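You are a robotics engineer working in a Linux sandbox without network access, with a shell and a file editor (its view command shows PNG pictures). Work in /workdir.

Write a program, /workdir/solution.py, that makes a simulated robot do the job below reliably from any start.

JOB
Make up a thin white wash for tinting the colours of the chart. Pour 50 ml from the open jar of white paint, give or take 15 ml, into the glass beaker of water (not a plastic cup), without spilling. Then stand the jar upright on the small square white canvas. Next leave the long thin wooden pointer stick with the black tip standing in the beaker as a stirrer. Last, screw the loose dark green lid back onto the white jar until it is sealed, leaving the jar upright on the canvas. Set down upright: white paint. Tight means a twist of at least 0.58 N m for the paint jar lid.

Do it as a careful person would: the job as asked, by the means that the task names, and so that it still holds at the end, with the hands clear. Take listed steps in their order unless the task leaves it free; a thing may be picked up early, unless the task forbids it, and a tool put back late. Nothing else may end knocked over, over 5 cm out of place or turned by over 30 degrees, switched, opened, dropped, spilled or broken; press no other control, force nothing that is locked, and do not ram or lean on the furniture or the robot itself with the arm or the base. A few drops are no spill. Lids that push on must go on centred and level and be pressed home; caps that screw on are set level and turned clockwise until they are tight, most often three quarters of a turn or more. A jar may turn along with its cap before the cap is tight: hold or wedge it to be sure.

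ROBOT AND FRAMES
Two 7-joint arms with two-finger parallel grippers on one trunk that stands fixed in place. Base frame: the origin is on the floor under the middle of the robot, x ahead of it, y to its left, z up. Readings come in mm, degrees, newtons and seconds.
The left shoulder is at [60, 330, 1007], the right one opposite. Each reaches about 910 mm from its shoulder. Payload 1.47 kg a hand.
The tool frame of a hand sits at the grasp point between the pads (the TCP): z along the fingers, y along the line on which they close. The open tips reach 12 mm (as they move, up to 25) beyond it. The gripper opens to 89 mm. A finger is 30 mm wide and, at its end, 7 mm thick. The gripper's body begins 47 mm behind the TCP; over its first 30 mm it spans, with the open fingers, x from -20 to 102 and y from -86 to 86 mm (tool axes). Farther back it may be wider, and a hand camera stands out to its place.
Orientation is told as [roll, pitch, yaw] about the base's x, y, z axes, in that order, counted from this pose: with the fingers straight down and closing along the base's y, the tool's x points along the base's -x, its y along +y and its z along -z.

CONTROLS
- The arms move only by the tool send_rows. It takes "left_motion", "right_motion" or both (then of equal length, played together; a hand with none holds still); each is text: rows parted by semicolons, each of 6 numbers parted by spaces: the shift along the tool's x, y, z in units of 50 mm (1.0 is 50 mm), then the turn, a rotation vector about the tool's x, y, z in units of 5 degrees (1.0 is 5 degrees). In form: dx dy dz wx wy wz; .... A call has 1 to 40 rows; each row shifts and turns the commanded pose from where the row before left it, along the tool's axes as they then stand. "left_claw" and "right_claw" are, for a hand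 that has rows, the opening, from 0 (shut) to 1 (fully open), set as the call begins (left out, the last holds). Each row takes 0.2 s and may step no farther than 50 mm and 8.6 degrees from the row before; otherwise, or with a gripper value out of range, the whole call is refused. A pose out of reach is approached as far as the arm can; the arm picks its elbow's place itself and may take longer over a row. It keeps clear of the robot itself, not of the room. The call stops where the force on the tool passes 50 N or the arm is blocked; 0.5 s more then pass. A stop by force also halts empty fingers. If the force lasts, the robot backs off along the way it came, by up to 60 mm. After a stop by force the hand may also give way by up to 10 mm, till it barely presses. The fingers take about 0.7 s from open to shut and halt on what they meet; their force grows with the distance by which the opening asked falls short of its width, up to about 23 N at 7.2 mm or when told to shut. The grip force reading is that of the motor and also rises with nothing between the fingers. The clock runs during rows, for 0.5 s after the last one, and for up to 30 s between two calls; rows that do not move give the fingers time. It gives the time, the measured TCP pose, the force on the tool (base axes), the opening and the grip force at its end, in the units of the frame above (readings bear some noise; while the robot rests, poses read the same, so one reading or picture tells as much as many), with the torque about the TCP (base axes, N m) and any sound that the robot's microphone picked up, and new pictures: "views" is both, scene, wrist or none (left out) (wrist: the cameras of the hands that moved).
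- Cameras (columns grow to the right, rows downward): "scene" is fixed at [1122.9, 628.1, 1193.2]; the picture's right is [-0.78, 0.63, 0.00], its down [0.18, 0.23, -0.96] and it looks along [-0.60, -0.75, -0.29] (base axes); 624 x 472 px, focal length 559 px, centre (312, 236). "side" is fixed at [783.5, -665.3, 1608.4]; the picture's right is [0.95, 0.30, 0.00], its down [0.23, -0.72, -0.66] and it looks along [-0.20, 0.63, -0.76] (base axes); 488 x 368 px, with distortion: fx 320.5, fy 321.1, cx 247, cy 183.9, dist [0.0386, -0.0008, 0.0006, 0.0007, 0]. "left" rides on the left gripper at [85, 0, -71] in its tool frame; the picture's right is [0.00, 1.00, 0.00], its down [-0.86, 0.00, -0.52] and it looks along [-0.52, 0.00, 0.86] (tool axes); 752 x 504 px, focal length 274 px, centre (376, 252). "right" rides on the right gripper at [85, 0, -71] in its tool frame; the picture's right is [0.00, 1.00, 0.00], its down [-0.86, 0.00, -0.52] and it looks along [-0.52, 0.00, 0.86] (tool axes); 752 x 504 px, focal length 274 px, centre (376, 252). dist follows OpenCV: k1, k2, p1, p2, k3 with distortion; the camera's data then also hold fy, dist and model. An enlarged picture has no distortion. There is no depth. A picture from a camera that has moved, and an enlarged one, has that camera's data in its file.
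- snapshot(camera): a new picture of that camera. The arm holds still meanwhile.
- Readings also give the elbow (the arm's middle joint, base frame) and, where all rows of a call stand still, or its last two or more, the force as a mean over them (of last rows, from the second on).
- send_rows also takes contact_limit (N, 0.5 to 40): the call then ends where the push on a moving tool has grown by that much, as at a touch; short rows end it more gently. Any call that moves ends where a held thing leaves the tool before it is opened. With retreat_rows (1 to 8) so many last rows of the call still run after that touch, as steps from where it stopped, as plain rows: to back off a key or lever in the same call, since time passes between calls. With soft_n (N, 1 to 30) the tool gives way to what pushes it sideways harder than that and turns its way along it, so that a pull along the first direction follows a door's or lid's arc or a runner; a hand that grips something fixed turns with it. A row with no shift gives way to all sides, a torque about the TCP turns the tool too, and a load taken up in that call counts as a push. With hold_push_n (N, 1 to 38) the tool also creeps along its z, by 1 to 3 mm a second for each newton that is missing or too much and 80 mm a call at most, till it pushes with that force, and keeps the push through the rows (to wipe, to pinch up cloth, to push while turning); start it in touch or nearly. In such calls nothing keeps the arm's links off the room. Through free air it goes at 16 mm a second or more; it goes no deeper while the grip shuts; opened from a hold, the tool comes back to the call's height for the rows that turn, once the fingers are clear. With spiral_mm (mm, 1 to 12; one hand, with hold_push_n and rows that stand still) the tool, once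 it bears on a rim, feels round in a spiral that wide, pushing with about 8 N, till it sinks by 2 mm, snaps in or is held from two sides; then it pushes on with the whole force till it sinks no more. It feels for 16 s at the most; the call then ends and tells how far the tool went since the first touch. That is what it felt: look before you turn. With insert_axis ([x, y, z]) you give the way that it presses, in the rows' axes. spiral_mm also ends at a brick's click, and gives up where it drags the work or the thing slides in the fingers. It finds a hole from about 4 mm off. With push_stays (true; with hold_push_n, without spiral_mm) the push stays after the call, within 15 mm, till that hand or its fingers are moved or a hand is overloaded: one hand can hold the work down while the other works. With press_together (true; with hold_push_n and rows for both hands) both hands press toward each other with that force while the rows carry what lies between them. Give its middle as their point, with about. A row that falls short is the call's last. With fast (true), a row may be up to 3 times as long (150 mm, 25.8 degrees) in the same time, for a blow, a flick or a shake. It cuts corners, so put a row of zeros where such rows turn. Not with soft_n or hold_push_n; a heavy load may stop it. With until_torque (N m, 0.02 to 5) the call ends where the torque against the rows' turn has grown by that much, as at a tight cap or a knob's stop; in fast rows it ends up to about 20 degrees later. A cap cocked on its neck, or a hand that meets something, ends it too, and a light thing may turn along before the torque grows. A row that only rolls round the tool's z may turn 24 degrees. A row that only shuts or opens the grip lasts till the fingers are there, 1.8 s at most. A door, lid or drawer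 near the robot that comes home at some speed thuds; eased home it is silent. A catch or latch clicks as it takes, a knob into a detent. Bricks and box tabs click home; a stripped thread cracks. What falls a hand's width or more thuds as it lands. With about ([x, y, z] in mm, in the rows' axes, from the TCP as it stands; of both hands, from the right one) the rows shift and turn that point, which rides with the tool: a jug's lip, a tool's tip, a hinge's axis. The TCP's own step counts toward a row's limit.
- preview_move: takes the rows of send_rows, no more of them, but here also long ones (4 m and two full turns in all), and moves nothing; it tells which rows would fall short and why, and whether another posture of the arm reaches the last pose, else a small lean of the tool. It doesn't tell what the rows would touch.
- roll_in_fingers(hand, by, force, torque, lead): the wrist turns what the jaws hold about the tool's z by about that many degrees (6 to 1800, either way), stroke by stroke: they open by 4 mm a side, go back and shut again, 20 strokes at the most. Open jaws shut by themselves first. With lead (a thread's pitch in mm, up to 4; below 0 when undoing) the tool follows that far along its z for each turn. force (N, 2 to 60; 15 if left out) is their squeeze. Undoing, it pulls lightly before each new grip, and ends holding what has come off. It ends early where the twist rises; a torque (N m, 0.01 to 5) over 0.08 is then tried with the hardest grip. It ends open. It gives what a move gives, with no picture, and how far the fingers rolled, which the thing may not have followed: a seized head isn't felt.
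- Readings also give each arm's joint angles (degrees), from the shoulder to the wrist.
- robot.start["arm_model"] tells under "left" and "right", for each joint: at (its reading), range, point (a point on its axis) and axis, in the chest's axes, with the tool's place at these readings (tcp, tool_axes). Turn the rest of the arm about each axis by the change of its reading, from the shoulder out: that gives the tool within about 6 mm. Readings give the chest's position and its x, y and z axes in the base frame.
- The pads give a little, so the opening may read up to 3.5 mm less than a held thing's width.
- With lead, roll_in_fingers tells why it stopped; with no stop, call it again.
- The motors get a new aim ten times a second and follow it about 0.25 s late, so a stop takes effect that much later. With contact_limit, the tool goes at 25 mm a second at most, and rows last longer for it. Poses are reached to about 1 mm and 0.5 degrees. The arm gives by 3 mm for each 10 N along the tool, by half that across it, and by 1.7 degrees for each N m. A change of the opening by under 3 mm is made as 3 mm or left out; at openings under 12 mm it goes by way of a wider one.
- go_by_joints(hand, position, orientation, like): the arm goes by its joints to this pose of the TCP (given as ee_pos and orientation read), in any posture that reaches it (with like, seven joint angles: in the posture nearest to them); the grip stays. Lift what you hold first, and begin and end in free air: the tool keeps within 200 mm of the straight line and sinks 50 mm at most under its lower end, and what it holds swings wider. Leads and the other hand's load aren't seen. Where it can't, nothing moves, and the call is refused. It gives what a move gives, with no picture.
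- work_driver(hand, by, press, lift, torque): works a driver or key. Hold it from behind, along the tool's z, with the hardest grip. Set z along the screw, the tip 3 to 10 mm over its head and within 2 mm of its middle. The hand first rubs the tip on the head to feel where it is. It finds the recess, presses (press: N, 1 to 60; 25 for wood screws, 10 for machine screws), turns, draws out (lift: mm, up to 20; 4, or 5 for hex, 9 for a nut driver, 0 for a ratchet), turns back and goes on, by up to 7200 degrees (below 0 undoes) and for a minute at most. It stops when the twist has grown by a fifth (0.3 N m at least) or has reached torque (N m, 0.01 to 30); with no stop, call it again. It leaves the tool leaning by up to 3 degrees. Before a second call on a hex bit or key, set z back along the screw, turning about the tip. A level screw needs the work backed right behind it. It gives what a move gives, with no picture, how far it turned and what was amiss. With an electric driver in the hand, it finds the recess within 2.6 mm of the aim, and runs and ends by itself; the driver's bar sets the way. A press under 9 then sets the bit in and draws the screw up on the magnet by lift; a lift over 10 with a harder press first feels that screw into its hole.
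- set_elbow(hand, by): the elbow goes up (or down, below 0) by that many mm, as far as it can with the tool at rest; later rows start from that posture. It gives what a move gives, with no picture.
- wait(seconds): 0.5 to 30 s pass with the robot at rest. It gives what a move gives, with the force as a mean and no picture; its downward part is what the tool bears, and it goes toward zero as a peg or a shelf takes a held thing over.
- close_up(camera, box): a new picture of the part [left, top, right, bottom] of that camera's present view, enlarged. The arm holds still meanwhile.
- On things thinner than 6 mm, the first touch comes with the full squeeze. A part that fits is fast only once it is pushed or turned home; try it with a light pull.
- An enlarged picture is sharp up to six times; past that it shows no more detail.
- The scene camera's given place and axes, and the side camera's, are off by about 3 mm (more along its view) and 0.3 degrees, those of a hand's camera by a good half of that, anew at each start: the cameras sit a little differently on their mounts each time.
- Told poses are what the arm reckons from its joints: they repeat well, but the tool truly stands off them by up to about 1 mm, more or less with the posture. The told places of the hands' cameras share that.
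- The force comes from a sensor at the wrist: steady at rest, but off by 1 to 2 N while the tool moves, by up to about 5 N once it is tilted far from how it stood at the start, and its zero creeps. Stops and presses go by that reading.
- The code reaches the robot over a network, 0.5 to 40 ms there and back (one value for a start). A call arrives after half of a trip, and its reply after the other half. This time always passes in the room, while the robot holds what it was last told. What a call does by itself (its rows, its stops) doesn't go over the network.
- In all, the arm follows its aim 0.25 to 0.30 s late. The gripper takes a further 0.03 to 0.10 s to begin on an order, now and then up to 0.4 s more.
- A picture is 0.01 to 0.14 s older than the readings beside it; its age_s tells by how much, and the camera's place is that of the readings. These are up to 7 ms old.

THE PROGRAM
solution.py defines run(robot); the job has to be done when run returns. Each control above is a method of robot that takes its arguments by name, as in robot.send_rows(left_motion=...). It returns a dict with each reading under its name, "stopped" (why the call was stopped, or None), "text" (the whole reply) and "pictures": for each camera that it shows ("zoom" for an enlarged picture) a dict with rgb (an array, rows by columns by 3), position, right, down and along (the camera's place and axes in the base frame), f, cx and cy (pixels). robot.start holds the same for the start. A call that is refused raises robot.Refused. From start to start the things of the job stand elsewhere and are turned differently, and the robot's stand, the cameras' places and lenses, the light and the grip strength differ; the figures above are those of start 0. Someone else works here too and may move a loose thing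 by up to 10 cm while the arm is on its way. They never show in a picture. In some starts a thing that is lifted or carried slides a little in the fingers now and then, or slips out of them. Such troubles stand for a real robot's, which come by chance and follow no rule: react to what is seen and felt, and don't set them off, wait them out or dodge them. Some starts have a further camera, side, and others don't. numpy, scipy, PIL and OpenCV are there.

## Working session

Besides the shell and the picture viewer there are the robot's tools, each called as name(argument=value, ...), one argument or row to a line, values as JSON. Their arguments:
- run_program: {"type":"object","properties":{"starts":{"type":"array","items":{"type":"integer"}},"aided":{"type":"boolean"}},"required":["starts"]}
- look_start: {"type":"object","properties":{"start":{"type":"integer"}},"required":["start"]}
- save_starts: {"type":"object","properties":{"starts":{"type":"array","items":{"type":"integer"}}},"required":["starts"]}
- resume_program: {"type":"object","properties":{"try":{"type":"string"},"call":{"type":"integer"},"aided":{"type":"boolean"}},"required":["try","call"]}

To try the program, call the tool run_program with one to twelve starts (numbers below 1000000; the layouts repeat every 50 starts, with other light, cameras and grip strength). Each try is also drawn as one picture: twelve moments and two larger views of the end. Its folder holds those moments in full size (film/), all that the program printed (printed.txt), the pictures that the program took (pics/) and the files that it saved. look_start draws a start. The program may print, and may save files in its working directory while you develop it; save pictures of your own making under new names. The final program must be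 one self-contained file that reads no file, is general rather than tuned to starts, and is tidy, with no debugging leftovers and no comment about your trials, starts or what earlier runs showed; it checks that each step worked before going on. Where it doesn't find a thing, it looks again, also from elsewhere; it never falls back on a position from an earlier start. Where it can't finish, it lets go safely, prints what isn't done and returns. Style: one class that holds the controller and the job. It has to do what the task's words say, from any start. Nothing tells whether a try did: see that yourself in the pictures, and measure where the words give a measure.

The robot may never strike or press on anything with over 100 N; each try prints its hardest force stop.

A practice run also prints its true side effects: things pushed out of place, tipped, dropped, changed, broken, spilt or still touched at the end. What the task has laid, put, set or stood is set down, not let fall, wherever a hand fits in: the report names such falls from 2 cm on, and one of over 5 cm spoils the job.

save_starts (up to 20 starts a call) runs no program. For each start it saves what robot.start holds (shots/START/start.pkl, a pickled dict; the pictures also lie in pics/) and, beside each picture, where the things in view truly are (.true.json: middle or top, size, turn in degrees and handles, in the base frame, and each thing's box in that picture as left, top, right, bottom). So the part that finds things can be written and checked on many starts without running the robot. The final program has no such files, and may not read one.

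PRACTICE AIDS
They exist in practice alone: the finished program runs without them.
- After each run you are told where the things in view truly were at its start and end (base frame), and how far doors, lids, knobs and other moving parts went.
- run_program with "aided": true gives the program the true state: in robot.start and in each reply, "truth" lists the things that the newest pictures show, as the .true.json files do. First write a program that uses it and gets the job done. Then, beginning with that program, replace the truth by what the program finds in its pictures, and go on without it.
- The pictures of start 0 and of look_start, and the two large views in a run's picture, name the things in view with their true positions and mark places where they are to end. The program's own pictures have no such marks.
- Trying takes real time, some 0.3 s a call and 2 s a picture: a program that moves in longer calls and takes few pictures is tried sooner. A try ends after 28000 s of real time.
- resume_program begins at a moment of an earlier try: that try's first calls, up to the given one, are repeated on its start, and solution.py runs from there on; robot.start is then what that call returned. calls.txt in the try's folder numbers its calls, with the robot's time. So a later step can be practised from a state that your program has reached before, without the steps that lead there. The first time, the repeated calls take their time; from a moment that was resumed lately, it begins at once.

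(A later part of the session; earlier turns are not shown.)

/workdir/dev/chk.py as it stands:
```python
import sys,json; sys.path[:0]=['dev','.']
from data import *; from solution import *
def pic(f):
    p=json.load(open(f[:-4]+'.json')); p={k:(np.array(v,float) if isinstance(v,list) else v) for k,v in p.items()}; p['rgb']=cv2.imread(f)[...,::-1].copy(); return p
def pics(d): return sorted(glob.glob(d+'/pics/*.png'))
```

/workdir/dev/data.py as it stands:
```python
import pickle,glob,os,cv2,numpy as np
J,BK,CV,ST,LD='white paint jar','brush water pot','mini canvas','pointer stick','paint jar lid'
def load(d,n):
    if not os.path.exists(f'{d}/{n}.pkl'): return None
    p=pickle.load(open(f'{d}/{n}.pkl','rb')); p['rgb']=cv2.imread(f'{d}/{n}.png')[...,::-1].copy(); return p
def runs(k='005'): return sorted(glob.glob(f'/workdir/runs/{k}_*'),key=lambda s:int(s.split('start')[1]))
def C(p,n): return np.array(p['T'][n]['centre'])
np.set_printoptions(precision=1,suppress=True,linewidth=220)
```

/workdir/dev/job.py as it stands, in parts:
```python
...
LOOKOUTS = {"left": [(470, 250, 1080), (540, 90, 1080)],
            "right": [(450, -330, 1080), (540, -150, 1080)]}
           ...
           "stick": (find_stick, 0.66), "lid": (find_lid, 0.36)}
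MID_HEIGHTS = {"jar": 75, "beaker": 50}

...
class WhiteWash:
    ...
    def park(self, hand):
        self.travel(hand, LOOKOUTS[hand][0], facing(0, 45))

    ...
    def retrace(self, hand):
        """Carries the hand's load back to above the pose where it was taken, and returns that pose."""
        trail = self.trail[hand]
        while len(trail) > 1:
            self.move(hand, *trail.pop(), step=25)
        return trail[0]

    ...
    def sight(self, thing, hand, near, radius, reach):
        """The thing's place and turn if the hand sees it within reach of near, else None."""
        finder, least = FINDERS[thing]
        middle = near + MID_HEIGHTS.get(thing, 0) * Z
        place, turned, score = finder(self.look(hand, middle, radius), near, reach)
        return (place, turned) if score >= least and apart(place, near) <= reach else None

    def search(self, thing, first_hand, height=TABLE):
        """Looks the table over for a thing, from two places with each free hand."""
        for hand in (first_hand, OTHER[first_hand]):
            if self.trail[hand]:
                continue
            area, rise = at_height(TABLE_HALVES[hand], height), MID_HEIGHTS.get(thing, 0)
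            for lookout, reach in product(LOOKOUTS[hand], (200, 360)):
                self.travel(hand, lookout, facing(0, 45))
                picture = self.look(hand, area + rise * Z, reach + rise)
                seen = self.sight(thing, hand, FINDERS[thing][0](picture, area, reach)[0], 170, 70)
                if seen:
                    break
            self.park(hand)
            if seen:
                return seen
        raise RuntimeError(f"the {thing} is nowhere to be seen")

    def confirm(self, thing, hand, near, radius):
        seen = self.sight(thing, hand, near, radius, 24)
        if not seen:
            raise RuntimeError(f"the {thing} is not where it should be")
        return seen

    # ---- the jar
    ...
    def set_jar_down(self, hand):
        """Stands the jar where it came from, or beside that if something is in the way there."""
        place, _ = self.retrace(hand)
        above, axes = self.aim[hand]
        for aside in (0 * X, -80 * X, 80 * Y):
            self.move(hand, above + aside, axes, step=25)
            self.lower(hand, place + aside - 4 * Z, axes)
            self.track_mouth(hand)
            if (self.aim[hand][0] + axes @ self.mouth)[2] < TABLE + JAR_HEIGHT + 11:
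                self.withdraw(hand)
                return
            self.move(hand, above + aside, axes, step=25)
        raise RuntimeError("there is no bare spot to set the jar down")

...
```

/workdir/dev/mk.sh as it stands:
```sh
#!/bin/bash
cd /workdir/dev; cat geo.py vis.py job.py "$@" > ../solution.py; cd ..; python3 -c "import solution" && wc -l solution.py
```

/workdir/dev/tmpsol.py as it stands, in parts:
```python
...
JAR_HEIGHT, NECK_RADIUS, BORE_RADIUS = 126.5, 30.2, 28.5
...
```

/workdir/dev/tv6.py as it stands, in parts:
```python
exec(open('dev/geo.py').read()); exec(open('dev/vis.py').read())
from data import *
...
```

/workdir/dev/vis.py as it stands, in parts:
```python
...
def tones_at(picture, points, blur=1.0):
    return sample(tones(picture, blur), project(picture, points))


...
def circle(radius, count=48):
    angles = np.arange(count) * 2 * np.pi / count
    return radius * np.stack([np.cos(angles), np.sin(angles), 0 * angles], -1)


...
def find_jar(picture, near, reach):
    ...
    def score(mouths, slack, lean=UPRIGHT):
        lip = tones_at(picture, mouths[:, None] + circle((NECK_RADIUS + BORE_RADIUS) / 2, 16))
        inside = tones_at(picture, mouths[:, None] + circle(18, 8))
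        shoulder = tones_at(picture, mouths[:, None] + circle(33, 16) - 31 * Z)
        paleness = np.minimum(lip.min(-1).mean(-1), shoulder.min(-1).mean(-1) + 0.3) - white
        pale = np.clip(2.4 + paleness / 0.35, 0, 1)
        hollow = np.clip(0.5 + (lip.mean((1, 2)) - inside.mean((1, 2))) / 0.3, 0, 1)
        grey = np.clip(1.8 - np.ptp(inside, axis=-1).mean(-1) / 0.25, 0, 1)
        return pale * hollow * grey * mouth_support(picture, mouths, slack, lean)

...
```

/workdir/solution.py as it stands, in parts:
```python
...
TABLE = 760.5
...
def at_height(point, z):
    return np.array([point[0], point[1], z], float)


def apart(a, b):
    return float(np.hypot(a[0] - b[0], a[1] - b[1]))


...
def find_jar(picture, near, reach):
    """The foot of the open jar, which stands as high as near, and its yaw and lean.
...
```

View /workdir/v/b.png

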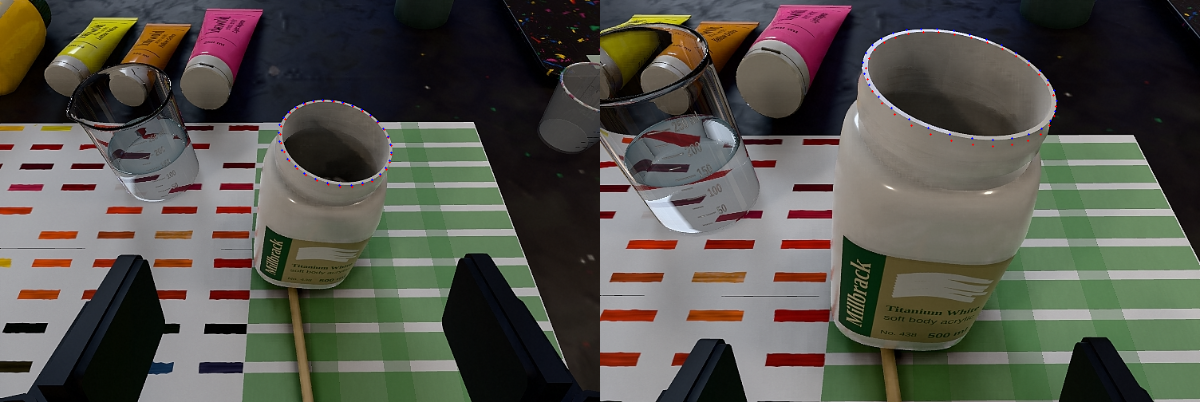

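```bash
cd /workdir; python3 - <<'E'
import re
v=open('dev/vis.py').read()
old='''        lip = tones_at(picture, mouths[:, None] + circle((NECK_RADIUS + BORE_RADIUS) / 2, 16))
        inside = tones_at(picture, mouths[:, None] + circle(18, 8))
        shoulder = tones_at(picture, mouths[:, None] + circle(33, 16) - 31 * Z)
'''
new='''        rings = circle((NECK_RADIUS + BORE_RADIUS) / 2, 16), circle(18, 8), circle(33, 16) - 31 * Z
        lip, inside, shoulder = (tones_at(picture, mouths[:, None] + ring @ lean.swapaxes(-1, -2))
                                 for ring in rings)
'''
assert old in v
open('dev/vis.py','w').write(v.replace(old,new))
E
bash dev/mk.sh; python3 dev/j6.py | grep -E "^mid|^ close "; cat dev/j5.py; cat dev/j4.py
```

```text
1225 solution.py
mid [735.5 144.2 760.5] 0.0 [ 0.6 -8.7] 0.74 mouth [736.9 124.9 885.5]
 close [735.9 143.3 760.5] 0.0 [ 0.6 -8.1] 0.73
mid [735.6 142.8 760.5] 0.0 [ 0.6 -8.1] 0.73 mouth [736.9 125.  885.7]
 close [735.5 142.7 760.5] 0.0 [ 0.6 -8.1] 0.74
mid [734.7 142.8 760.5] 3.0 [ 0.6 -8.1] 0.72 mouth [736.1 124.9 885.7]
 close [735.4 142.7 760.5] 87.0 [ 0.6 -8.1] 0.74
mid [736.4 141.9 760.5] 3.0 [ 0.  -8.1] 0.73 mouth [736.4 124.  885.7]
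 close [734.6 142.3 760.5] 3.0 [ 0.6 -8.1] 0.74
exec(open('dev/chk.py').read())
import tmpsol
for n in '035 038 041 044 048 050 060 076 101 125'.split():
    P=pic(f'runs/035_start268/pics/{n}_zoom.png')
    ft,(y,L),q=tmpsol.find_jar(P,np.array([737,143,TABLE]),24)
    m=ft+JAR_HEIGHT*L[:,2]
    r=fit(partial(mouth_support,P,axes=L),m+3*Z,(4,4,8),(1,1,1))
    print(n,ft,y,np.degrees(L[:2,2]),round(q,2),'ring',r[0][2]-TABLE-JAR_HEIGHT,round(r[1],2),'outline',round(jar_yaw(P,ft,L)[1],2))
area=at_height(TABLE_HALVES['left'],TABLE); ims=[]
for f in pics('runs/035_start246')[36:]:
    P=pic(f)
    if P['position'][2]>1150 and P['position'][1]>0 and 130<int(os.path.basename(f)[:3])<234:
        h,w=P['rgb'].shape[:2]; ray=P['along']+P['right']*(w/2-P['cx'])/P['f']+P['down']*(h/2-P['cy'])/P['f']
        c=P['position']+ray*(TABLE-P['position'][2])/ray[2]
        r=find_stick(P,area,200); print(f[-13:],np.round(P['position']),np.round(c),round(P['f']),r[0],r[1],round(r[2],2))
        if r[2]>0.6 and len(ims)<4:
            im=P['rgb'][...,::-1].copy()
            for s in (-1,1): cv2.circle(im,tuple(project(P,r[0]+s*134*toward(r[1])).astype(int)),8,(0,0,255),2)
            ims.append(cv2.resize(im,(700,470)))
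cv2.imwrite('v/a.png',np.hstack(ims[:2]))
exec(open('dev/chk.py').read())
out=[]
for f in pics('runs/035_start268')[9:]:
    P=pic(f)
    if P['position'][2]>1100 and P['position'][1]>0: continue
    ft,(y,L),q=find_jar(P,np.array([736,134,TABLE]),24)
    print(f[-13:],np.round(P['position']),ft,y,np.degrees(L[:2,2]),round(q,2))
    if P['position'][2]<1100: out.append(f)
o2=[]
for f in pics('runs/035_start246')[40:]:
    P=pic(f)
    if f.endswith('left.png') and P['position'][2]<1000 and P['along'][0]<0:
        r=find_stick(P,np.array([506,95,TABLE]),24); print(f[-13:],np.round(P['position']),r); o2.append(f)
os.system('python3 dev/mont.py v/a.png 3 480 '+' '.join(out[-3:]+o2[:3]))
```

```bash
cd /workdir; python3 - <<'E'
j=open('dev/job.py').read()
def rep(a,b):
    global j
    assert j.count(a)==1,(j.count(a),a)
    j=j.replace(a,b)
rep('''MID_HEIGHTS = {"jar"''','''SURE = 1.25  # times the least score, from where on there is no need to look further
MID_HEIGHTS = {"jar"''')
rep('''        """The thing's place and turn if the hand sees it within reach of near, else None."""''',
    '''        """The thing's place and turn, and how sure they are, if the hand sees it within reach of near."""''')
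rep('''        return (place, turned) if score >= least and apart(place, near) <= reach else None''',
    '''        return (place, turned, score / least) if score >= least and apart(place, near) <= reach else None''')
rep('''            for lookout, reach in product(LOOKOUTS[hand], (200, 360)):
''','''            best, surest = None, 0
            for lookout, reach in product(LOOKOUTS[hand], (200, 360)):
''')
rep('''                if seen:
                    break
            self.park(hand)
            if seen:
                return seen
''','''                if seen and seen[2] > surest:
                    *best, surest = seen
                if surest >= SURE:
                    break
            self.park(hand)
            if best:
                return best
''')
rep('''            raise RuntimeError(f"the {thing} is not where it should be")
        return seen
''','''            raise RuntimeError(f"the {thing} is not where it should be")
        return seen[:2]
''')
rep('''        place, _ = self.retrace(hand)
        above, axes = self.aim[hand]
        for aside in (0 * X, -80 * X, 80 * Y):
''','''        place, as_taken = self.retrace(hand)
        above, axes = self.aim[hand]
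        downhill = at_height(330 * as_taken @ axes[2], 0)  # off the thing, if any, that made it lean
        for aside in (downhill, -80 * X, 80 * Y):
''')
open('dev/job.py','w').write(j)
E
bash dev/mk.sh; diff dev/final_v7.py solution.py; grep -n "sight(" solution.py
cat > dev/j7.py <<'E'
exec(open('dev/chk.py').read())
import final_v7 as old
cv2.setNumThreads(1)
def centre(p,z):
    h,w=p['rgb'].shape[:2]; ray=p['along']+p['right']*(w/2-p['cx'])/p['f']+p['down']*(h/2-p['cy'])/p['f']
    return p['position']+ray*(z-p['position'][2])/ray[2]
n=low=0
for d in runs(sys.argv[1]):
    for f in [f for f in pics(d) if 'zoom' in f][:8]:
        P=pic(f)
        if P['position'][2]<900: continue
        near=at_height(centre(P,TABLE+75),TABLE)
        ft,(y,L),q=find_jar(P,near,70); n+=1
        if q<0.64 or L is not UPRIGHT:
            low+=1
            if q>0.4 or L is not UPRIGHT: print(d[-3:],f[-12:],np.round(ft),np.round(np.degrees(L[:2,2]),1),round(q,2),flush=True)
print(n,low)
E
(timeout 240 python3 dev/j7.py 032 > /tmp/a.txt & timeout 240 python3 dev/j7.py 035 > /tmp/b.txt; wait); cat /tmp/a.txt /tmp/b.txt
```

```text
1230 solution.py
250,252c250,252
<         lip = tones_at(picture, mouths[:, None] + circle((NECK_RADIUS + BORE_RADIUS) / 2, 16))
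<         inside = tones_at(picture, mouths[:, None] + circle(18, 8))
<         shoulder = tones_at(picture, mouths[:, None] + circle(33, 16) - 31 * Z)
---
>         rings = circle((NECK_RADIUS + BORE_RADIUS) / 2, 16), circle(18, 8), circle(33, 16) - 31 * Z
>         lip, inside, shoulder = (tones_at(picture, mouths[:, None] + ring @ lean.swapaxes(-1, -2))
>                                  for ring in rings)
469a470
> SURE = 1.25  # times the least score, from where on there is no need to look further
669c670
<         """The thing's place and turn if the hand sees it within reach of near, else None."""
---
>         """The thing's place and turn, and how sure they are, if the hand sees it within reach of near."""
673c674
<         return (place, turned) if score >= least and apart(place, near) <= reach else None
---
>         return (place, turned, score / least) if score >= least and apart(place, near) <= reach else None
680a682
>             best, surest = None, 0
685c687,689
<                 if seen:
---
>                 if seen and seen[2] > surest:
>                     *best, surest = seen
>                 if surest >= SURE:
688,689c692,693
<             if seen:
<                 return seen
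---
>             if best:
>                 return best
696c700
<         return seen
---
>         return seen[:2]
771c775
<         place, _ = self.retrace(hand)
---
>         place, as_taken = self.retrace(hand)
773c777,778
<         for aside in (0 * X, -80 * X, 80 * Y):
---
>         downhill = at_height(330 * as_taken @ axes[2], 0)  # off the thing, if any, that made it lean
>         for aside in (downhill, -80 * X, 80 * Y):
669:    def sight(self, thing, hand, near, radius, reach):
686:                seen = self.sight(thing, hand, FINDERS[thing][0](picture, area, reach)[0], 170, 70)
697:        seen = self.sight(thing, hand, near, radius, 24)
978:        seen = self.sight("beaker", "left", beaker, 110, 24)
1151:        lid = self.sight("lid", "right", self.jar + CLOSED_HEIGHT * Z, 170, 60)
96 60
248 009_zoom.png [667. -55. 760.] [0. 0.] 0.59
96 61
```

```bash
cd /workdir; cp solution.py dev/final_v8.py; python3 -c "import solution" && awk 'length>112' solution.py | wc -l; ls runs | sed 's/.*start//' | sort -n | uniq | tr '\n' ' '
```

```text
1
0 1 2 3 4 5 7 8 9 10 13 14 16 17 20 21 22 23 24 25 26 27 28 29 30 31 32 33 34 35 36 37 38 39 40 41 42 43 44 45 46 47 48 49 51 52 53 54 56 58 59 60 61 63 64 65 66 67 68 72 73 79 101 102 104 106 110 111 112 115 118 119 145 148 200 203 205 207 208 209 213 214 216 217 220 221 222 223 224 225 226 227 228 229 230 231 232 233 234 235 236 237 238 239 240 241 242 243 244 245 246 247 248 249 251 252 254 256 260 261 263 268 
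```

run_program(
  starts=[268,246,262,265,269,296,318,270,271,272,273,274],
)

```text
start 268: the program ran to its end; ended at 304 s after 204 calls; force stops 0; side effects: none; picture: runs/036_start268/film.png
truly, at the start (base frame, mm): white paint jar middle [720.0, 0.0, 824.0], turned -90.0 degrees; brush water pot middle [815.0, 275.0, 809.0], turned -54.0 degrees; mini canvas middle [713.0, -291.0, 768.0], turned -177.0 degrees; pointer stick middle [656.0, 144.0, 765.0], turned 8.0 degrees; masking tape strip middle [536.0, 75.0, 761.0], turned -90.0 degrees; masking tape strip middle [561.0, 75.0, 761.0], turned -90.0 degrees
truly, at the end (base frame, mm): white paint jar middle [713.0, -296.0, 839.0], turned -127.0 degrees; brush water pot middle [815.0, 275.0, 809.0], turned -54.0 degrees; mini canvas middle [713.0, -291.0, 768.0], turned -177.0 degrees; pointer stick middle [854.0, 293.0, 881.0], turned -159.0 degrees; paint jar lid middle [713.0, -296.0, 894.0], turned 54.0 degrees; pencil middle [570.0, -330.0, 764.0], turned -84.0 degrees; eraser middle [615.0, -320.0, 766.0], turned -102.0 degrees; taped chart of green mixes middle [634.0, 241.0, 761.0], turned -90.0 degrees; masking tape strip middle [536.0, 75.0, 761.0], turned -90.0 degrees; masking tape strip middle [561.0, 75.0, 761.0], turned -90.0 degrees; masking tape strip middle [586.0, 75.0, 761.0], turned -90.0 degrees; masking tape strip middle [611.0, 75.0, 761.0], turned -90.0 degrees; masking tape strip middle [636.0, 75.0, 761.0], turned -90.0 degrees; masking tape strip middle [662.0, 75.0, 761.0], turned -90.0 degrees; long tape strip middle [704.0, 130.0, 761.0], turned -90.0 degrees; masking tape strip middle [687.0, 75.0, 761.0], turned -90.0 degrees
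truly, parts that move: ochre tube lid turns from 0 (shut) to 150 (open) degrees: -0 at the start, -0 to -0 on the way, -0 at the end; lemon tube lid turns from 0 (shut) to 150 (open) degrees: -0 at the start, -0 to -0 on the way, -0 at the end; magenta tube lid turns from 0 (shut) to 150 (open) degrees: 0 at the start, 0 to 0 on the way, 0 at the end; paint scale tare button slides from 0 (shut) to 2 (open) mm: -0 at the start, -0 to -0 on the way, -0 at the end
Done: about 52 ml poured, the stirrer stands, and the lid took 0.76 N m after 262 degrees.

start 246: the program ran to its end; ended at 356 s after 244 calls; force stops 0; side effects: none; picture: runs/036_start246/film.png
truly, at the start (base frame, mm): white paint jar middle [570.0, -50.0, 824.0], turned -90.0 degrees; brush water pot middle [641.0, 293.0, 809.0], turned 78.0 degrees; mini canvas middle [681.0, -339.0, 768.0], turned -102.0 degrees; pointer stick middle [506.0, 95.0, 765.0], turned 8.0 degrees; paint jar lid middle [440.0, -150.0, 771.0], turned -90.0 degrees; eraser middle [465.0, -370.0, 766.0], turned -102.0 degrees; pencil middle [420.0, -380.0, 764.0], turned -84.0 degrees; masking tape strip middle [411.0, 25.0, 761.0], turned -90.0 degrees; masking tape strip middle [386.0, 25.0, 761.0], turned -90.0 degrees; taped chart of green mixes middle [484.0, 191.0, 761.0], turned -90.0 degrees; masking tape strip middle [436.0, 25.0, 761.0], turned -90.0 degrees; long tape strip middle [553.0, -19.0, 761.0], turned -90.0 degrees; masking tape strip middle [461.0, 25.0, 761.0], turned -90.0 degrees; masking tape strip middle [486.0, 25.0, 761.0], turned -90.0 degrees; masking tape strip middle [512.0, 25.0, 761.0], turned -90.0 degrees; masking tape strip middle [537.0, 25.0, 761.0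], turned -90.0 degrees
truly, at the end (base frame, mm): white paint jar middle [683.0, -341.0, 839.0], turned -132.0 degrees; brush water pot middle [641.0, 293.0, 809.0], turned 78.0 degrees; mini canvas middle [681.0, -339.0, 768.0], turned -102.0 degrees; pointer stick middle [683.0, 304.0, 881.0], turned -165.0 degrees; paint jar lid middle [683.0, -341.0, 894.0], turned 39.0 degrees; eraser middle [465.0, -370.0, 766.0], turned -102.0 degrees; pencil middle [420.0, -380.0, 764.0], turned -84.0 degrees; taped chart of green mixes middle [484.0, 191.0, 761.0], turned -90.0 degrees; long tape strip middle [554.0, 80.0, 761.0], turned -90.0 degrees; taped chart of red mixes middle [658.0, 192.0, 761.0], turned -90.0 degrees; stir stick middle [724.0, -435.0, 837.0], turned -171.0 degrees; stir stick middle [703.0, -478.0, 833.0], turned -64.0 degrees; masking tape strip middle [461.0, 25.0, 761.0], turned -90.0 degrees; masking tape strip middle [486.0, 25.0, 761.0], turned -90.0 degrees; masking tape strip middle [436.0, 25.0, 761.0], turned -90.0 degrees; masking tape strip middle [512.0, 25.0, 761.0], turned -90.0 degrees
truly, parts that move: lemon tube lid turns from 0 (shut) to 150 (open) degrees: -0 at the start, -0 to -0 on the way, -0 at the end; ochre tube lid turns from 0 (shut) to 150 (open) degrees: -0 at the start, -0 to -0 on the way, -0 at the end; magenta tube lid turns from 0 (shut) to 150 (open) degrees: 0 at the start, 0 to 0 on the way, 0 at the end; paint scale tare button slides from 0 (shut) to 2 (open) mm: -0 at the start, -0 to -0 on the way, -0 at the end; pouring medium pump slides from 0 (shut) to 13 (open) mm: -0 at the start, -0 to -0 on the way, -0 at the end; black tube lid turns from 0 (shut) to 150 (open) degrees: -0 at the start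, -0 to -0 on the way, -0 at the end
pour_paint: the jar has slid too far down in the fingers
Done: about 51 ml poured, the stirrer stands, and the lid took 0.76 N m after 258 degrees.

start 262: the program ran to its end; ended at 259 s after 178 calls; force stops 0; side effects: none; picture: runs/036_start262/film.png
truly, at the start (base frame, mm): white paint jar middle [670.0, -50.0, 824.0], turned -90.0 degrees; brush water pot middle [769.0, 260.0, 809.0], turned 74.0 degrees; mini canvas middle [674.0, -242.0, 768.0], turned -29.0 degrees; pointer stick middle [606.0, 94.0, 765.0], turned 8.0 degrees; paint jar lid middle [540.0, -150.0, 771.0], turned -90.0 degrees; masking tape strip middle [486.0, 25.0, 761.0], turned -90.0 degrees; masking tape strip middle [511.0, 25.0, 761.0], turned -90.0 degrees; masking tape strip middle [536.0, 25.0, 761.0], turned -90.0 degrees; masking tape strip middle [561.0, 25.0, 761.0], turned -90.0 degrees; taped chart of green mixes middle [584.0, 191.0, 761.0], turned -90.0 degrees; pencil middle [520.0, -380.0, 764.0], turned -84.0 degrees; masking tape strip middle [586.0, 25.0, 761.0], turned -90.0 degrees; eraser middle [565.0, -370.0, 766.0], turned -102.0 degrees; masking tape strip middle [612.0, 25.0, 761.0], turned -90.0 degrees
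truly, at the end (base frame, mm): white paint jar middle [676.0, -240.0, 839.0], turned -135.0 degrees; brush water pot middle [769.0, 260.0, 809.0], turned 74.0 degrees; mini canvas middle [674.0, -242.0, 768.0], turned -29.0 degrees; pointer stick middle [811.0, 273.0, 880.0], turned -166.0 degrees; paint jar lid middle [676.0, -240.0, 894.0], turned 27.0 degrees; pencil middle [520.0, -380.0, 764.0], turned -84.0 degrees; eraser middle [565.0, -370.0, 766.0], turned -102.0 degrees; taped chart of green mixes middle [584.0, 191.0, 761.0], turned -90.0 degrees; masking tape strip middle [486.0, 25.0, 761.0], turned -90.0 degrees; masking tape strip middle [511.0, 25.0, 761.0], turned -90.0 degrees; masking tape strip middle [536.0, 25.0, 761.0], turned -90.0 degrees; masking tape strip middle [561.0, 25.0, 761.0], turned -90.0 degrees; long tape strip middle [654.0, 80.0, 761.0], turned -90.0 degrees; masking tape strip middle [586.0, 25.0, 761.0], turned -90.0 degrees; masking tape strip middle [612.0, 25.0, 761.0], turned -90.0 degrees; masking tape strip middle [637.0, 25.0, 761.0], turned -90.0 degrees
truly, parts that move: lemon tube lid turns from 0 (shut) to 150 (open) degrees: -0 at the start, -0 to -0 on the way, -0 at the end; ochre tube lid turns from 0 (shut) to 150 (open) degrees: -0 at the start, -0 to -0 on the way, -0 at the end; magenta tube lid turns from 0 (shut) to 150 (open) degrees: 0 at the start, 0 to 0 on the way, 0 at the end; paint scale tare button slides from 0 (shut) to 2 (open) mm: -0 at the start, -0 to -0 on the way, -0 at the end
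Done: about 48 ml poured, the stirrer stands, and the lid took 0.83 N m after 266 degrees.

start 265: the program ran to its end; ended at 311 s after 205 calls; force stops 0; side effects: none; picture: runs/036_start265/film.png
truly, at the start (base frame, mm): white paint jar middle [670.0, -50.0, 824.0], turned -90.0 degrees; brush water pot middle [760.0, 341.0, 809.0], turned 177.0 degrees; mini canvas middle [663.0, -317.0, 768.0], turned -172.0 degrees; pointer stick middle [606.0, 94.0, 765.0], turned 8.0 degrees; masking tape strip middle [486.0, 25.0, 761.0], turned -90.0 degrees; paint jar lid middle [540.0, -150.0, 771.0], turned -90.0 degrees; masking tape strip middle [511.0, 25.0, 761.0], turned -90.0 degrees; masking tape strip middle [536.0, 25.0, 761.0], turned -90.0 degrees; masking tape strip middle [561.0, 25.0, 761.0], turned -90.0 degrees; taped chart of green mixes middle [584.0, 191.0, 761.0], turned -90.0 degrees; masking tape strip middle [586.0, 25.0, 761.0], turned -90.0 degrees; masking tape strip middle [612.0, 25.0, 761.0], turned -90.0 degrees; pencil middle [520.0, -380.0, 764.0], turned -84.0 degrees; masking tape strip middle [637.0, 25.0, 761.0], turned -90.0 degrees; long tape strip middle [654.0, 80.0, 761.0], turned -90.0 degrees; long tape strip middle [654.0, 31.0, 761.0], turned -90.0 degrees
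truly, at the end (base frame, mm): white paint jar middle [666.0, -318.0, 839.0], turned -131.0 degrees; brush water pot middle [760.0, 341.0, 809.0], turned 177.0 degrees; mini canvas middle [663.0, -317.0, 768.0], turned -172.0 degrees; pointer stick middle [804.0, 341.0, 879.0], turned -173.0 degrees; paint jar lid middle [666.0, -318.0, 894.0], turned 48.0 degrees; pencil middle [520.0, -380.0, 764.0], turned -84.0 degrees; eraser middle [565.0, -370.0, 766.0], turned -102.0 degrees; taped chart of green mixes middle [584.0, 191.0, 761.0], turned -90.0 degrees; masking tape strip middle [486.0, 25.0, 761.0], turned -90.0 degrees; masking tape strip middle [511.0, 25.0, 761.0], turned -90.0 degrees; masking tape strip middle [536.0, 25.0, 761.0], turned -90.0 degrees; masking tape strip middle [561.0, 25.0, 761.0], turned -90.0 degrees; long tape strip middle [654.0, 80.0, 761.0], turned -90.0 degrees; masking tape strip middle [586.0, 25.0, 761.0], turned -90.0 degrees; masking tape strip middle [612.0, 25.0, 761.0], turned -90.0 degrees; masking tape strip middle [637.0, 25.0, 761.0], turned -90.0 degrees
truly, parts that move: lemon tube lid turns from 0 (shut) to 150 (open) degrees: -0 at the start, -0 to -0 on the way, -0 at the end; ochre tube lid turns from 0 (shut) to 150 (open) degrees: -0 at the start, -0 to -0 on the way, -0 at the end; magenta tube lid turns from 0 (shut) to 150 (open) degrees: 0 at the start, 0 to 0 on the way, 0 at the end; paint scale tare button slides from 0 (shut) to 2 (open) mm: -0 at the start, -0 to -0 on the way, -0 at the end
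Done: about 51 ml poured, the stirrer stands, and the lid took 0.80 N m after 263 degrees.

start 269: the program ran to its end; ended at 299 s after 207 calls; force stops 0; side effects: none; picture: runs/036_start269/film.png
truly, at the start (base frame, mm): white paint jar middle [670.0, -50.0, 824.0], turned -90.0 degrees; brush water pot middle [752.0, 224.0, 809.0], turned 171.0 degrees; mini canvas middle [699.0, -306.0, 768.0], turned 88.0 degrees; pointer stick middle [606.0, 94.0, 765.0], turned 8.0 degrees; taped chart of green mixes middle [584.0, 191.0, 761.0], turned -90.0 degrees; masking tape strip middle [486.0, 25.0, 761.0], turned -90.0 degrees; masking tape strip middle [511.0, 25.0, 761.0], turned -90.0 degrees; masking tape strip middle [536.0, 25.0, 761.0], turned -90.0 degrees; masking tape strip middle [561.0, 25.0, 761.0], turned -90.0 degrees; masking tape strip middle [586.0, 25.0, 761.0], turned -90.0 degrees
truly, at the end (base frame, mm): white paint jar middle [696.0, -310.0, 839.0], turned -128.0 degrees; brush water pot middle [752.0, 224.0, 809.0], turned 171.0 degrees; mini canvas middle [699.0, -306.0, 768.0], turned 88.0 degrees; pointer stick middle [790.0, 240.0, 881.0], turned -160.0 degrees; paint jar lid middle [696.0, -310.0, 894.0], turned 43.0 degrees; pencil middle [520.0, -380.0, 764.0], turned -84.0 degrees; eraser middle [565.0, -370.0, 766.0], turned -102.0 degrees; taped chart of green mixes middle [584.0, 191.0, 761.0], turned -90.0 degrees; masking tape strip middle [486.0, 25.0, 761.0], turned -90.0 degrees; masking tape strip middle [511.0, 25.0, 761.0], turned -90.0 degrees; masking tape strip middle [536.0, 25.0, 761.0], turned -90.0 degrees; masking tape strip middle [561.0, 25.0, 761.0], turned -90.0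 degrees; long tape strip middle [654.0, 80.0, 761.0], turned -90.0 degrees; masking tape strip middle [586.0, 25.0, 761.0], turned -90.0 degrees; masking tape strip middle [612.0, 25.0, 761.0], turned -90.0 degrees; masking tape strip middle [637.0, 25.0, 761.0], turned -90.0 degrees
truly, parts that move: ochre tube lid turns from 0 (shut) to 150 (open) degrees: -0 at the start, -0 to -0 on the way, -0 at the end; lemon tube lid turns from 0 (shut) to 150 (open) degrees: -0 at the start, -0 to -0 on the way, -0 at the end; magenta tube lid turns from 0 (shut) to 150 (open) degrees: 0 at the start, 0 to 0 on the way, 0 at the end; paint scale tare button slides from 0 (shut) to 2 (open) mm: -0 at the start, -0 to -0 on the way, -0 at the end; pouring medium pump slides from 0 (shut) to 13 (open) mm: -0 at the start, -0 to -0 on the way, -0 at the end
Done: about 51 ml poured, the stirrer stands, and the lid took 0.81 N m after 263 degrees.

start 296: the program ran to its end; ended at 353 s after 250 calls; force stops 0; side effects: none; picture: runs/036_start296/film.png
truly, at the start (base frame, mm): white paint jar middle [570.0, -50.0, 824.0], turned -90.0 degrees; brush water pot middle [641.0, 293.0, 809.0], turned 78.0 degrees; mini canvas middle [681.0, -339.0, 768.0], turned -102.0 degrees; pointer stick middle [506.0, 95.0, 765.0], turned 8.0 degrees; taped chart of green mixes middle [484.0, 191.0, 761.0], turned -90.0 degrees; masking tape strip middle [386.0, 25.0, 761.0], turned -90.0 degrees; masking tape strip middle [411.0, 25.0, 761.0], turned -90.0 degrees; masking tape strip middle [436.0, 25.0, 761.0], turned -90.0 degrees; masking tape strip middle [461.0, 25.0, 761.0], turned -90.0 degrees; masking tape strip middle [486.0, 25.0, 761.0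], turned -90.0 degrees; masking tape strip middle [512.0, 25.0, 761.0], turned -90.0 degrees; long tape strip middle [554.0, 80.0, 761.0], turned -90.0 degrees; masking tape strip middle [537.0, 25.0, 761.0], turned -90.0 degrees; paint jar lid middle [440.0, -150.0, 771.0], turned -90.0 degrees; long tape strip middle [554.0, 31.0, 761.0], turned -90.0 degrees; masking tape strip middle [562.0, 25.0, 761.0], turned -90.0 degrees
truly, at the end (base frame, mm): white paint jar middle [683.0, -340.0, 839.0], turned -132.0 degrees; brush water pot middle [641.0, 293.0, 809.0], turned 78.0 degrees; mini canvas middle [681.0, -339.0, 768.0], turned -102.0 degrees; pointer stick middle [681.0, 312.0, 881.0], turned -157.0 degrees; paint jar lid middle [683.0, -340.0, 894.0], turned 3.0 degrees; eraser middle [465.0, -370.0, 766.0], turned -102.0 degrees; pencil middle [420.0, -380.0, 764.0], turned -84.0 degrees; taped chart of green mixes middle [484.0, 191.0, 761.0], turned -90.0 degrees; long tape strip middle [554.0, 80.0, 761.0], turned -90.0 degrees; taped chart of red mixes middle [658.0, 192.0, 761.0], turned -90.0 degrees; stir stick middle [724.0, -435.0, 837.0], turned -171.0 degrees; stir stick middle [703.0, -478.0, 833.0], turned -64.0 degrees; masking tape strip middle [461.0, 25.0, 761.0], turned -90.0 degrees; masking tape strip middle [486.0, 25.0, 761.0], turned -90.0 degrees; masking tape strip middle [436.0, 25.0, 761.0], turned -90.0 degrees; masking tape strip middle [512.0, 25.0, 761.0], turned -90.0 degrees
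truly, parts that move: lemon tube lid turns from 0 (shut) to 150 (open) degrees: -0 at the start, -0 to -0 on the way, -0 at the end; ochre tube lid turns from 0 (shut) to 150 (open) degrees: -0 at the start, -0 to -0 on the way, -0 at the end; magenta tube lid turns from 0 (shut) to 150 (open) degrees: 0 at the start, 0 to 0 on the way, 0 at the end; paint scale tare button slides from 0 (shut) to 2 (open) mm: -0 at the start, -0 to -0 on the way, -0 at the end; pouring medium pump slides from 0 (shut) to 13 (open) mm: -0 at the start, -0 to -0 on the way, -0 at the end; black tube lid turns from 0 (shut) to 150 (open) degrees: -0 at the start, -0 to -0 on the way, -0 at the end
close_jar: the right hand's load has slipped
clear_hands: stopped in row 1 (right hand): the held thing left the tool; the commanded pose is now the measured one
Done: about 53 ml poured, the stirrer stands, and the lid took 0.81 N m after 264 degrees.

start 318: the program ran to its end; ended at 299 s after 196 calls; force stops 0; side effects: none; picture: runs/036_start318/film.png
truly, at the start (base frame, mm): white paint jar middle [720.0, 0.0, 824.0], turned -90.0 degrees; brush water pot middle [815.0, 275.0, 809.0], turned -54.0 degrees; mini canvas middle [713.0, -291.0, 768.0], turned -177.0 degrees; pointer stick middle [656.0, 144.0, 765.0], turned 8.0 degrees; paint jar lid middle [590.0, -100.0, 771.0], turned -90.0 degrees; masking tape strip middle [536.0, 75.0, 761.0], turned -90.0 degrees; masking tape strip middle [561.0, 75.0, 761.0], turned -90.0 degrees; masking tape strip middle [586.0, 75.0, 761.0], turned -90.0 degrees; masking tape strip middle [611.0, 75.0, 761.0], turned -90.0 degrees
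truly, at the end (base frame, mm): white paint jar middle [715.0, -296.0, 839.0], turned -126.0 degrees; brush water pot middle [815.0, 275.0, 809.0], turned -54.0 degrees; mini canvas middle [713.0, -291.0, 768.0], turned -177.0 degrees; pointer stick middle [856.0, 289.0, 881.0], turned -160.0 degrees; paint jar lid middle [715.0, -296.0, 894.0], turned 51.0 degrees; pencil middle [570.0, -330.0, 764.0], turned -84.0 degrees; eraser middle [615.0, -320.0, 766.0], turned -102.0 degrees; taped chart of green mixes middle [634.0, 241.0, 761.0], turned -90.0 degrees; masking tape strip middle [536.0, 75.0, 761.0], turned -90.0 degrees; masking tape strip middle [561.0, 75.0, 761.0], turned -90.0 degrees; masking tape strip middle [586.0, 75.0, 761.0], turned -90.0 degrees; masking tape strip middle [611.0, 75.0, 761.0], turned -90.0 degrees; masking tape strip middle [636.0, 75.0, 761.0], turned -90.0 degrees; masking tape strip middle [662.0, 75.0, 761.0], turned -90.0 degrees; long tape strip middle [704.0, 130.0, 761.0], turned -90.0 degrees; masking tape strip middle [687.0, 75.0, 761.0], turned -90.0 degrees
truly, parts that move: ochre tube lid turns from 0 (shut) to 150 (open) degrees: -0 at the start, -0 to -0 on the way, -0 at the end; lemon tube lid turns from 0 (shut) to 150 (open) degrees: -0 at the start, -0 to -0 on the way, -0 at the end; magenta tube lid turns from 0 (shut) to 150 (open) degrees: 0 at the start, 0 to 0 on the way, 0 at the end; paint scale tare button slides from 0 (shut) to 2 (open) mm: -0 at the start, -0 to -0 on the way, -0 at the end
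Done: about 49 ml poured, the stirrer stands, and the lid took 0.89 N m after 262 degrees.

start 270: the program ran to its end; ended at 297 s after 206 calls; force stops 0; side effects: none; picture: runs/036_start270/film.png
truly, at the start (base frame, mm): white paint jar middle [670.0, 0.0, 824.0], turned -90.0 degrees; brush water pot middle [736.0, 250.0, 809.0], turned 70.0 degrees; mini canvas middle [677.0, -256.0, 768.0], turned 54.0 degrees; pointer stick middle [606.0, 144.0, 765.0], turned 8.0 degrees; paint jar lid middle [540.0, -100.0, 771.0], turned -90.0 degrees; pencil middle [520.0, -330.0, 764.0], turned -84.0 degrees; eraser middle [565.0, -320.0, 766.0], turned -102.0 degrees; masking tape strip middle [486.0, 75.0, 761.0], turned -90.0 degrees
truly, at the end (base frame, mm): white paint jar middle [676.0, -255.0, 839.0], turned -129.0 degrees; brush water pot middle [736.0, 250.0, 809.0], turned 70.0 degrees; mini canvas middle [677.0, -256.0, 768.0], turned 54.0 degrees; pointer stick middle [778.0, 264.0, 881.0], turned -162.0 degrees; paint jar lid middle [676.0, -255.0, 894.0], turned 46.0 degrees; pencil middle [520.0, -330.0, 764.0], turned -84.0 degrees; eraser middle [565.0, -320.0, 766.0], turned -102.0 degrees; taped chart of green mixes middle [584.0, 241.0, 761.0], turned -90.0 degrees; masking tape strip middle [486.0, 75.0, 761.0], turned -90.0 degrees; masking tape strip middle [511.0, 75.0, 761.0], turned -90.0 degrees; masking tape strip middle [536.0, 75.0, 761.0], turned -90.0 degrees; masking tape strip middle [561.0, 75.0, 761.0], turned -90.0 degrees; masking tape strip middle [586.0, 75.0, 761.0], turned -90.0 degrees; long tape strip middle [654.0, 130.0, 761.0], turned -90.0 degrees; masking tape strip middle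 [612.0, 75.0, 761.0], turned -90.0 degrees; masking tape strip middle [637.0, 75.0, 761.0], turned -90.0 degrees
truly, parts that move: ochre tube lid turns from 0 (shut) to 150 (open) degrees: -0 at the start, -0 to -0 on the way, -0 at the end; magenta tube lid turns from 0 (shut) to 150 (open) degrees: 0 at the start, 0 to 0 on the way, 0 at the end; lemon tube lid turns from 0 (shut) to 150 (open) degrees: -0 at the start, -0 to -0 on the way, -0 at the end; paint scale tare button slides from 0 (shut) to 2 (open) mm: -0 at the start, -0 to -0 on the way, -0 at the end
pour_paint: the jar has slid too far down in the fingers
Done: about 49 ml poured, the stirrer stands, and the lid took 0.88 N m after 263 degrees.

start 271: the program ran to its end; ended at 286 s after 198 calls; force stops 0; side effects: none; picture: runs/036_start271/film.png
truly, at the start (base frame, mm): white paint jar middle [670.0, 0.0, 824.0], turned -90.0 degrees; brush water pot middle [749.0, 301.0, 809.0], turned 58.0 degrees; mini canvas middle [658.0, -199.0, 768.0], turned 151.0 degrees; pointer stick middle [606.0, 145.0, 765.0], turned 8.0 degrees; masking tape strip middle [486.0, 75.0, 761.0], turned -90.0 degrees; paint jar lid middle [540.0, -100.0, 771.0], turned -90.0 degrees; masking tape strip middle [511.0, 75.0, 761.0], turned -90.0 degrees; masking tape strip middle [536.0, 75.0, 761.0], turned -90.0 degrees; masking tape strip middle [561.0, 75.0, 761.0], turned -90.0 degrees; masking tape strip middle [586.0, 75.0, 761.0], turned -90.0 degrees; taped chart of green mixes middle [584.0, 241.0, 761.0], turned -90.0 degrees; masking tape strip middle [612.0, 75.0, 761.0], turned -90.0 degrees; pencil middle [520.0, -330.0, 764.0], turned -84.0 degrees; masking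 tape strip middle [637.0, 75.0, 761.0], turned -90.0 degrees; long tape strip middle [654.0, 130.0, 761.0], turned -90.0 degrees
truly, at the end (base frame, mm): white paint jar middle [656.0, -203.0, 839.0], turned -129.0 degrees; brush water pot middle [749.0, 302.0, 809.0], turned 58.0 degrees; mini canvas middle [658.0, -199.0, 768.0], turned 151.0 degrees; pointer stick middle [789.0, 322.0, 881.0], turned -156.0 degrees; paint jar lid middle [656.0, -203.0, 894.0], turned 41.0 degrees; pencil middle [520.0, -330.0, 764.0], turned -84.0 degrees; eraser middle [565.0, -320.0, 766.0], turned -102.0 degrees; taped chart of green mixes middle [584.0, 241.0, 761.0], turned -90.0 degrees; masking tape strip middle [486.0, 75.0, 761.0], turned -90.0 degrees; masking tape strip middle [511.0, 75.0, 761.0], turned -90.0 degrees; masking tape strip middle [536.0, 75.0, 761.0], turned -90.0 degrees; masking tape strip middle [561.0, 75.0, 761.0], turned -90.0 degrees; masking tape strip middle [586.0, 75.0, 761.0], turned -90.0 degrees; long tape strip middle [654.0, 130.0, 761.0], turned -90.0 degrees; masking tape strip middle [612.0, 75.0, 761.0], turned -90.0 degrees; masking tape strip middle [637.0, 75.0, 761.0], turned -90.0 degrees
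truly, parts that move: ochre tube lid turns from 0 (shut) to 150 (open) degrees: -0 at the start, -0 to -0 on the way, -0 at the end; lemon tube lid turns from 0 (shut) to 150 (open) degrees: -0 at the start, -0 to -0 on the way, -0 at the end; magenta tube lid turns from 0 (shut) to 150 (open) degrees: 0 at the start, 0 to 0 on the way, 0 at the end; paint scale tare button slides from 0 (shut) to 2 (open) mm: -0 at the start, -0 to -0 on the way, -0 at the end
pour_paint: stopped in row 10 (left hand): the held thing left the tool; the commanded pose is now the measured one
Done: about 50 ml poured, the stirrer stands, and the lid took 1.01 N m after 266 degrees.

start 272: the program ran to its end; ended at 392 s after 262 calls; force stops 0; side effects: none; picture: runs/036_start272/film.png
truly, at the start (base frame, mm): white paint jar middle [720.0, -50.0, 824.0], turned -90.0 degrees; brush water pot middle [834.0, 322.0, 809.0], turned 134.0 degrees; mini canvas middle [704.0, -314.0, 768.0], turned -101.0 degrees; pointer stick middle [656.0, 95.0, 765.0], turned 8.0 degrees; paint jar lid middle [590.0, -150.0, 771.0], turned -90.0 degrees; masking tape strip middle [536.0, 25.0, 761.0], turned -90.0 degrees; masking tape strip middle [561.0, 25.0, 761.0], turned -90.0 degrees; masking tape strip middle [586.0, 25.0, 761.0], turned -90.0 degrees; taped chart of green mixes middle [634.0, 191.0, 761.0], turned -90.0 degrees
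truly, at the end (base frame, mm): white paint jar middle [708.0, -313.0, 839.0], turned -129.0 degrees; brush water pot middle [834.0, 322.0, 809.0], turned 134.0 degrees; mini canvas middle [704.0, -314.0, 768.0], turned -101.0 degrees; pointer stick middle [870.0, 345.0, 882.0], turned -153.0 degrees; paint jar lid middle [708.0, -313.0, 894.0], turned 53.0 degrees; pencil middle [570.0, -380.0, 764.0], turned -84.0 degrees; eraser middle [615.0, -370.0, 766.0], turned -102.0 degrees; taped chart of green mixes middle [634.0, 191.0, 761.0], turned -90.0 degrees; masking tape strip middle [536.0, 25.0, 761.0], turned -90.0 degrees; masking tape strip middle [561.0, 25.0, 761.0], turned -90.0 degrees; masking tape strip middle [586.0, 25.0, 761.0], turned -90.0 degrees; masking tape strip middle [611.0, 25.0, 761.0], turned -90.0 degrees; masking tape strip middle [637.0, 25.0, 761.0], turned -90.0 degrees; long tape strip middle [704.0, 80.0, 761.0], turned -90.0 degrees; masking tape strip middle [662.0, 25.0, 761.0], turned -90.0 degrees; masking tape strip middle [687.0, 25.0, 761.0], turned -90.0 degrees
truly, parts that move: lemon tube lid turns from 0 (shut) to 150 (open) degrees: -0 at the start, -0 to -0 on the way, -0 at the end; ochre tube lid turns from 0 (shut) to 150 (open) degrees: -0 at the start, -0 to -0 on the way, -0 at the end; magenta tube lid turns from 0 (shut) to 150 (open) degrees: 0 at the start, 0 to 0 on the way, 0 at the end; paint scale tare button slides from 0 (shut) to 2 (open) mm: -0 at the start, -0 to -0 on the way, -0 at the end
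add_stirrer: stopped in row 4 (left hand): the held thing left the tool; the commanded pose is now the measured one
add_stirrer: stopped in row 14 (left hand): the held thing left the tool; the commanded pose is now the measured one
Done: about 53 ml poured, the stirrer stands, and the lid took 0.80 N m after 261 degrees.

start 273: the program ran to its end; ended at 265 s after 180 calls; force stops 0; side effects: none; picture: runs/036_start273/film.png
truly, at the start (base frame, mm): white paint jar middle [670.0, -50.0, 824.0], turned -90.0 degrees; brush water pot middle [733.0, 230.0, 809.0], turned 41.0 degrees; mini canvas middle [647.0, -162.0, 768.0], turned -82.0 degrees; pointer stick middle [606.0, 94.0, 765.0], turned 8.0 degrees; paint jar lid middle [540.0, -150.0, 771.0], turned -90.0 degrees; masking tape strip middle [486.0, 25.0, 761.0], turned -90.0 degrees; masking tape strip middle [511.0, 25.0, 761.0], turned -90.0 degrees
truly, at the end (base frame, mm): white paint jar middle [652.0, -163.0, 839.0], turned -126.0 degrees; brush water pot middle [733.0, 230.0, 809.0], turned 41.0 degrees; mini canvas middle [647.0, -162.0, 768.0], turned -82.0 degrees; pointer stick middle [785.0, 233.0, 889.0], turned -174.0 degrees; paint jar lid middle [652.0, -163.0, 894.0], turned 9.0 degrees; pencil middle [520.0, -380.0, 764.0], turned -84.0 degrees; eraser middle [565.0, -370.0, 766.0], turned -102.0 degrees; taped chart of green mixes middle [584.0, 191.0, 761.0], turned -90.0 degrees; masking tape strip middle [486.0, 25.0, 762.0], turned -90.0 degrees; masking tape strip middle [511.0, 25.0, 762.0], turned -90.0 degrees; masking tape strip middle [536.0, 25.0, 761.0], turned -90.0 degrees; masking tape strip middle [561.0, 25.0, 761.0],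 turned -90.0 degrees; long tape strip middle [654.0, 80.0, 761.0], turned -90.0 degrees; masking tape strip middle [586.0, 25.0, 761.0], turned -90.0 degrees; masking tape strip middle [612.0, 25.0, 761.0], turned -90.0 degrees; masking tape strip middle [637.0, 25.0, 761.0], turned -90.0 degrees
truly, parts that move: ochre tube lid turns from 0 (shut) to 150 (open) degrees: -0 at the start, -0 to -0 on the way, -0 at the end; lemon tube lid turns from 0 (shut) to 150 (open) degrees: -0 at the start, -0 to -0 on the way, -0 at the end; magenta tube lid turns from 0 (shut) to 150 (open) degrees: 0 at the start, 0 to 0 on the way, 0 at the end
Done: about 52 ml poured, the stirrer stands, and the lid took 0.79 N m after 261 degrees.

start 274: the program ran to its end; ended at 314 s after 221 calls; force stops 0; side effects: none; picture: runs/036_start274/film.png
truly, at the start (base frame, mm): white paint jar middle [670.0, -50.0, 824.0], turned -90.0 degrees; brush water pot middle [755.0, 229.0, 809.0], turned -54.0 degrees; mini canvas middle [748.0, -329.0, 768.0], turned 117.0 degrees; pointer stick middle [606.0, 94.0, 765.0], turned 8.0 degrees; paint jar lid middle [540.0, -150.0, 771.0], turned -90.0 degrees; masking tape strip middle [486.0, 25.0, 761.0], turned -90.0 degrees; masking tape strip middle [511.0, 25.0, 761.0], turned -90.0 degrees; masking tape strip middle [536.0, 25.0, 761.0], turned -90.0 degrees
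truly, at the end (base frame, mm): white paint jar middle [720.0, -313.0, 839.0], turned -128.0 degrees; brush water pot middle [755.0, 229.0, 809.0], turned -54.0 degrees; mini canvas middle [721.0, -310.0, 768.0], turned 117.0 degrees; pointer stick middle [799.0, 232.0, 880.0], turned -175.0 degrees; paint jar lid middle [720.0, -313.0, 894.0], turned 49.0 degrees; pencil middle [520.0, -380.0, 764.0], turned -84.0 degrees; eraser middle [565.0, -370.0, 766.0], turned -102.0 degrees; taped chart of green mixes middle [584.0, 191.0, 761.0], turned -90.0 degrees; masking tape strip middle [486.0, 25.0, 761.0], turned -90.0 degrees; masking tape strip middle [511.0, 25.0, 761.0], turned -90.0 degrees; masking tape strip middle [536.0, 25.0, 761.0], turned -90.0 degrees; masking tape strip middle [561.0, 25.0, 761.0], turned -90.0 degrees; long tape strip middle [654.0, 80.0, 761.0], turned -90.0 degrees; masking tape strip middle [586.0, 25.0, 761.0], turned -90.0 degrees; masking tape strip middle [612.0, 25.0, 761.0], turned -90.0 degrees; masking tape strip middle [637.0, 25.0, 761.0], turned -90.0 degrees
truly, parts that move: ochre tube lid turns from 0 (shut) to 150 (open) degrees: -0 at the start, -0 to -0 on the way, -0 at the end; lemon tube lid turns from 0 (shut) to 150 (open) degrees: -0 at the start, -0 to -0 on the way, -0 at the end; magenta tube lid turns from 0 (shut) to 150 (open) degrees: 0 at the start, 0 to 0 on the way, 0 at the end; paint scale tare button slides from 0 (shut) to 2 (open) mm: -0 at the start, -0 to -0 on the way, -0 at the end
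stand_jar: it found no way there; nothing moved
clear_hands: it found no way there; nothing moved
Done: about 52 ml poured, the stirrer stands, and the lid took 0.84 N m after 263 degrees.
```

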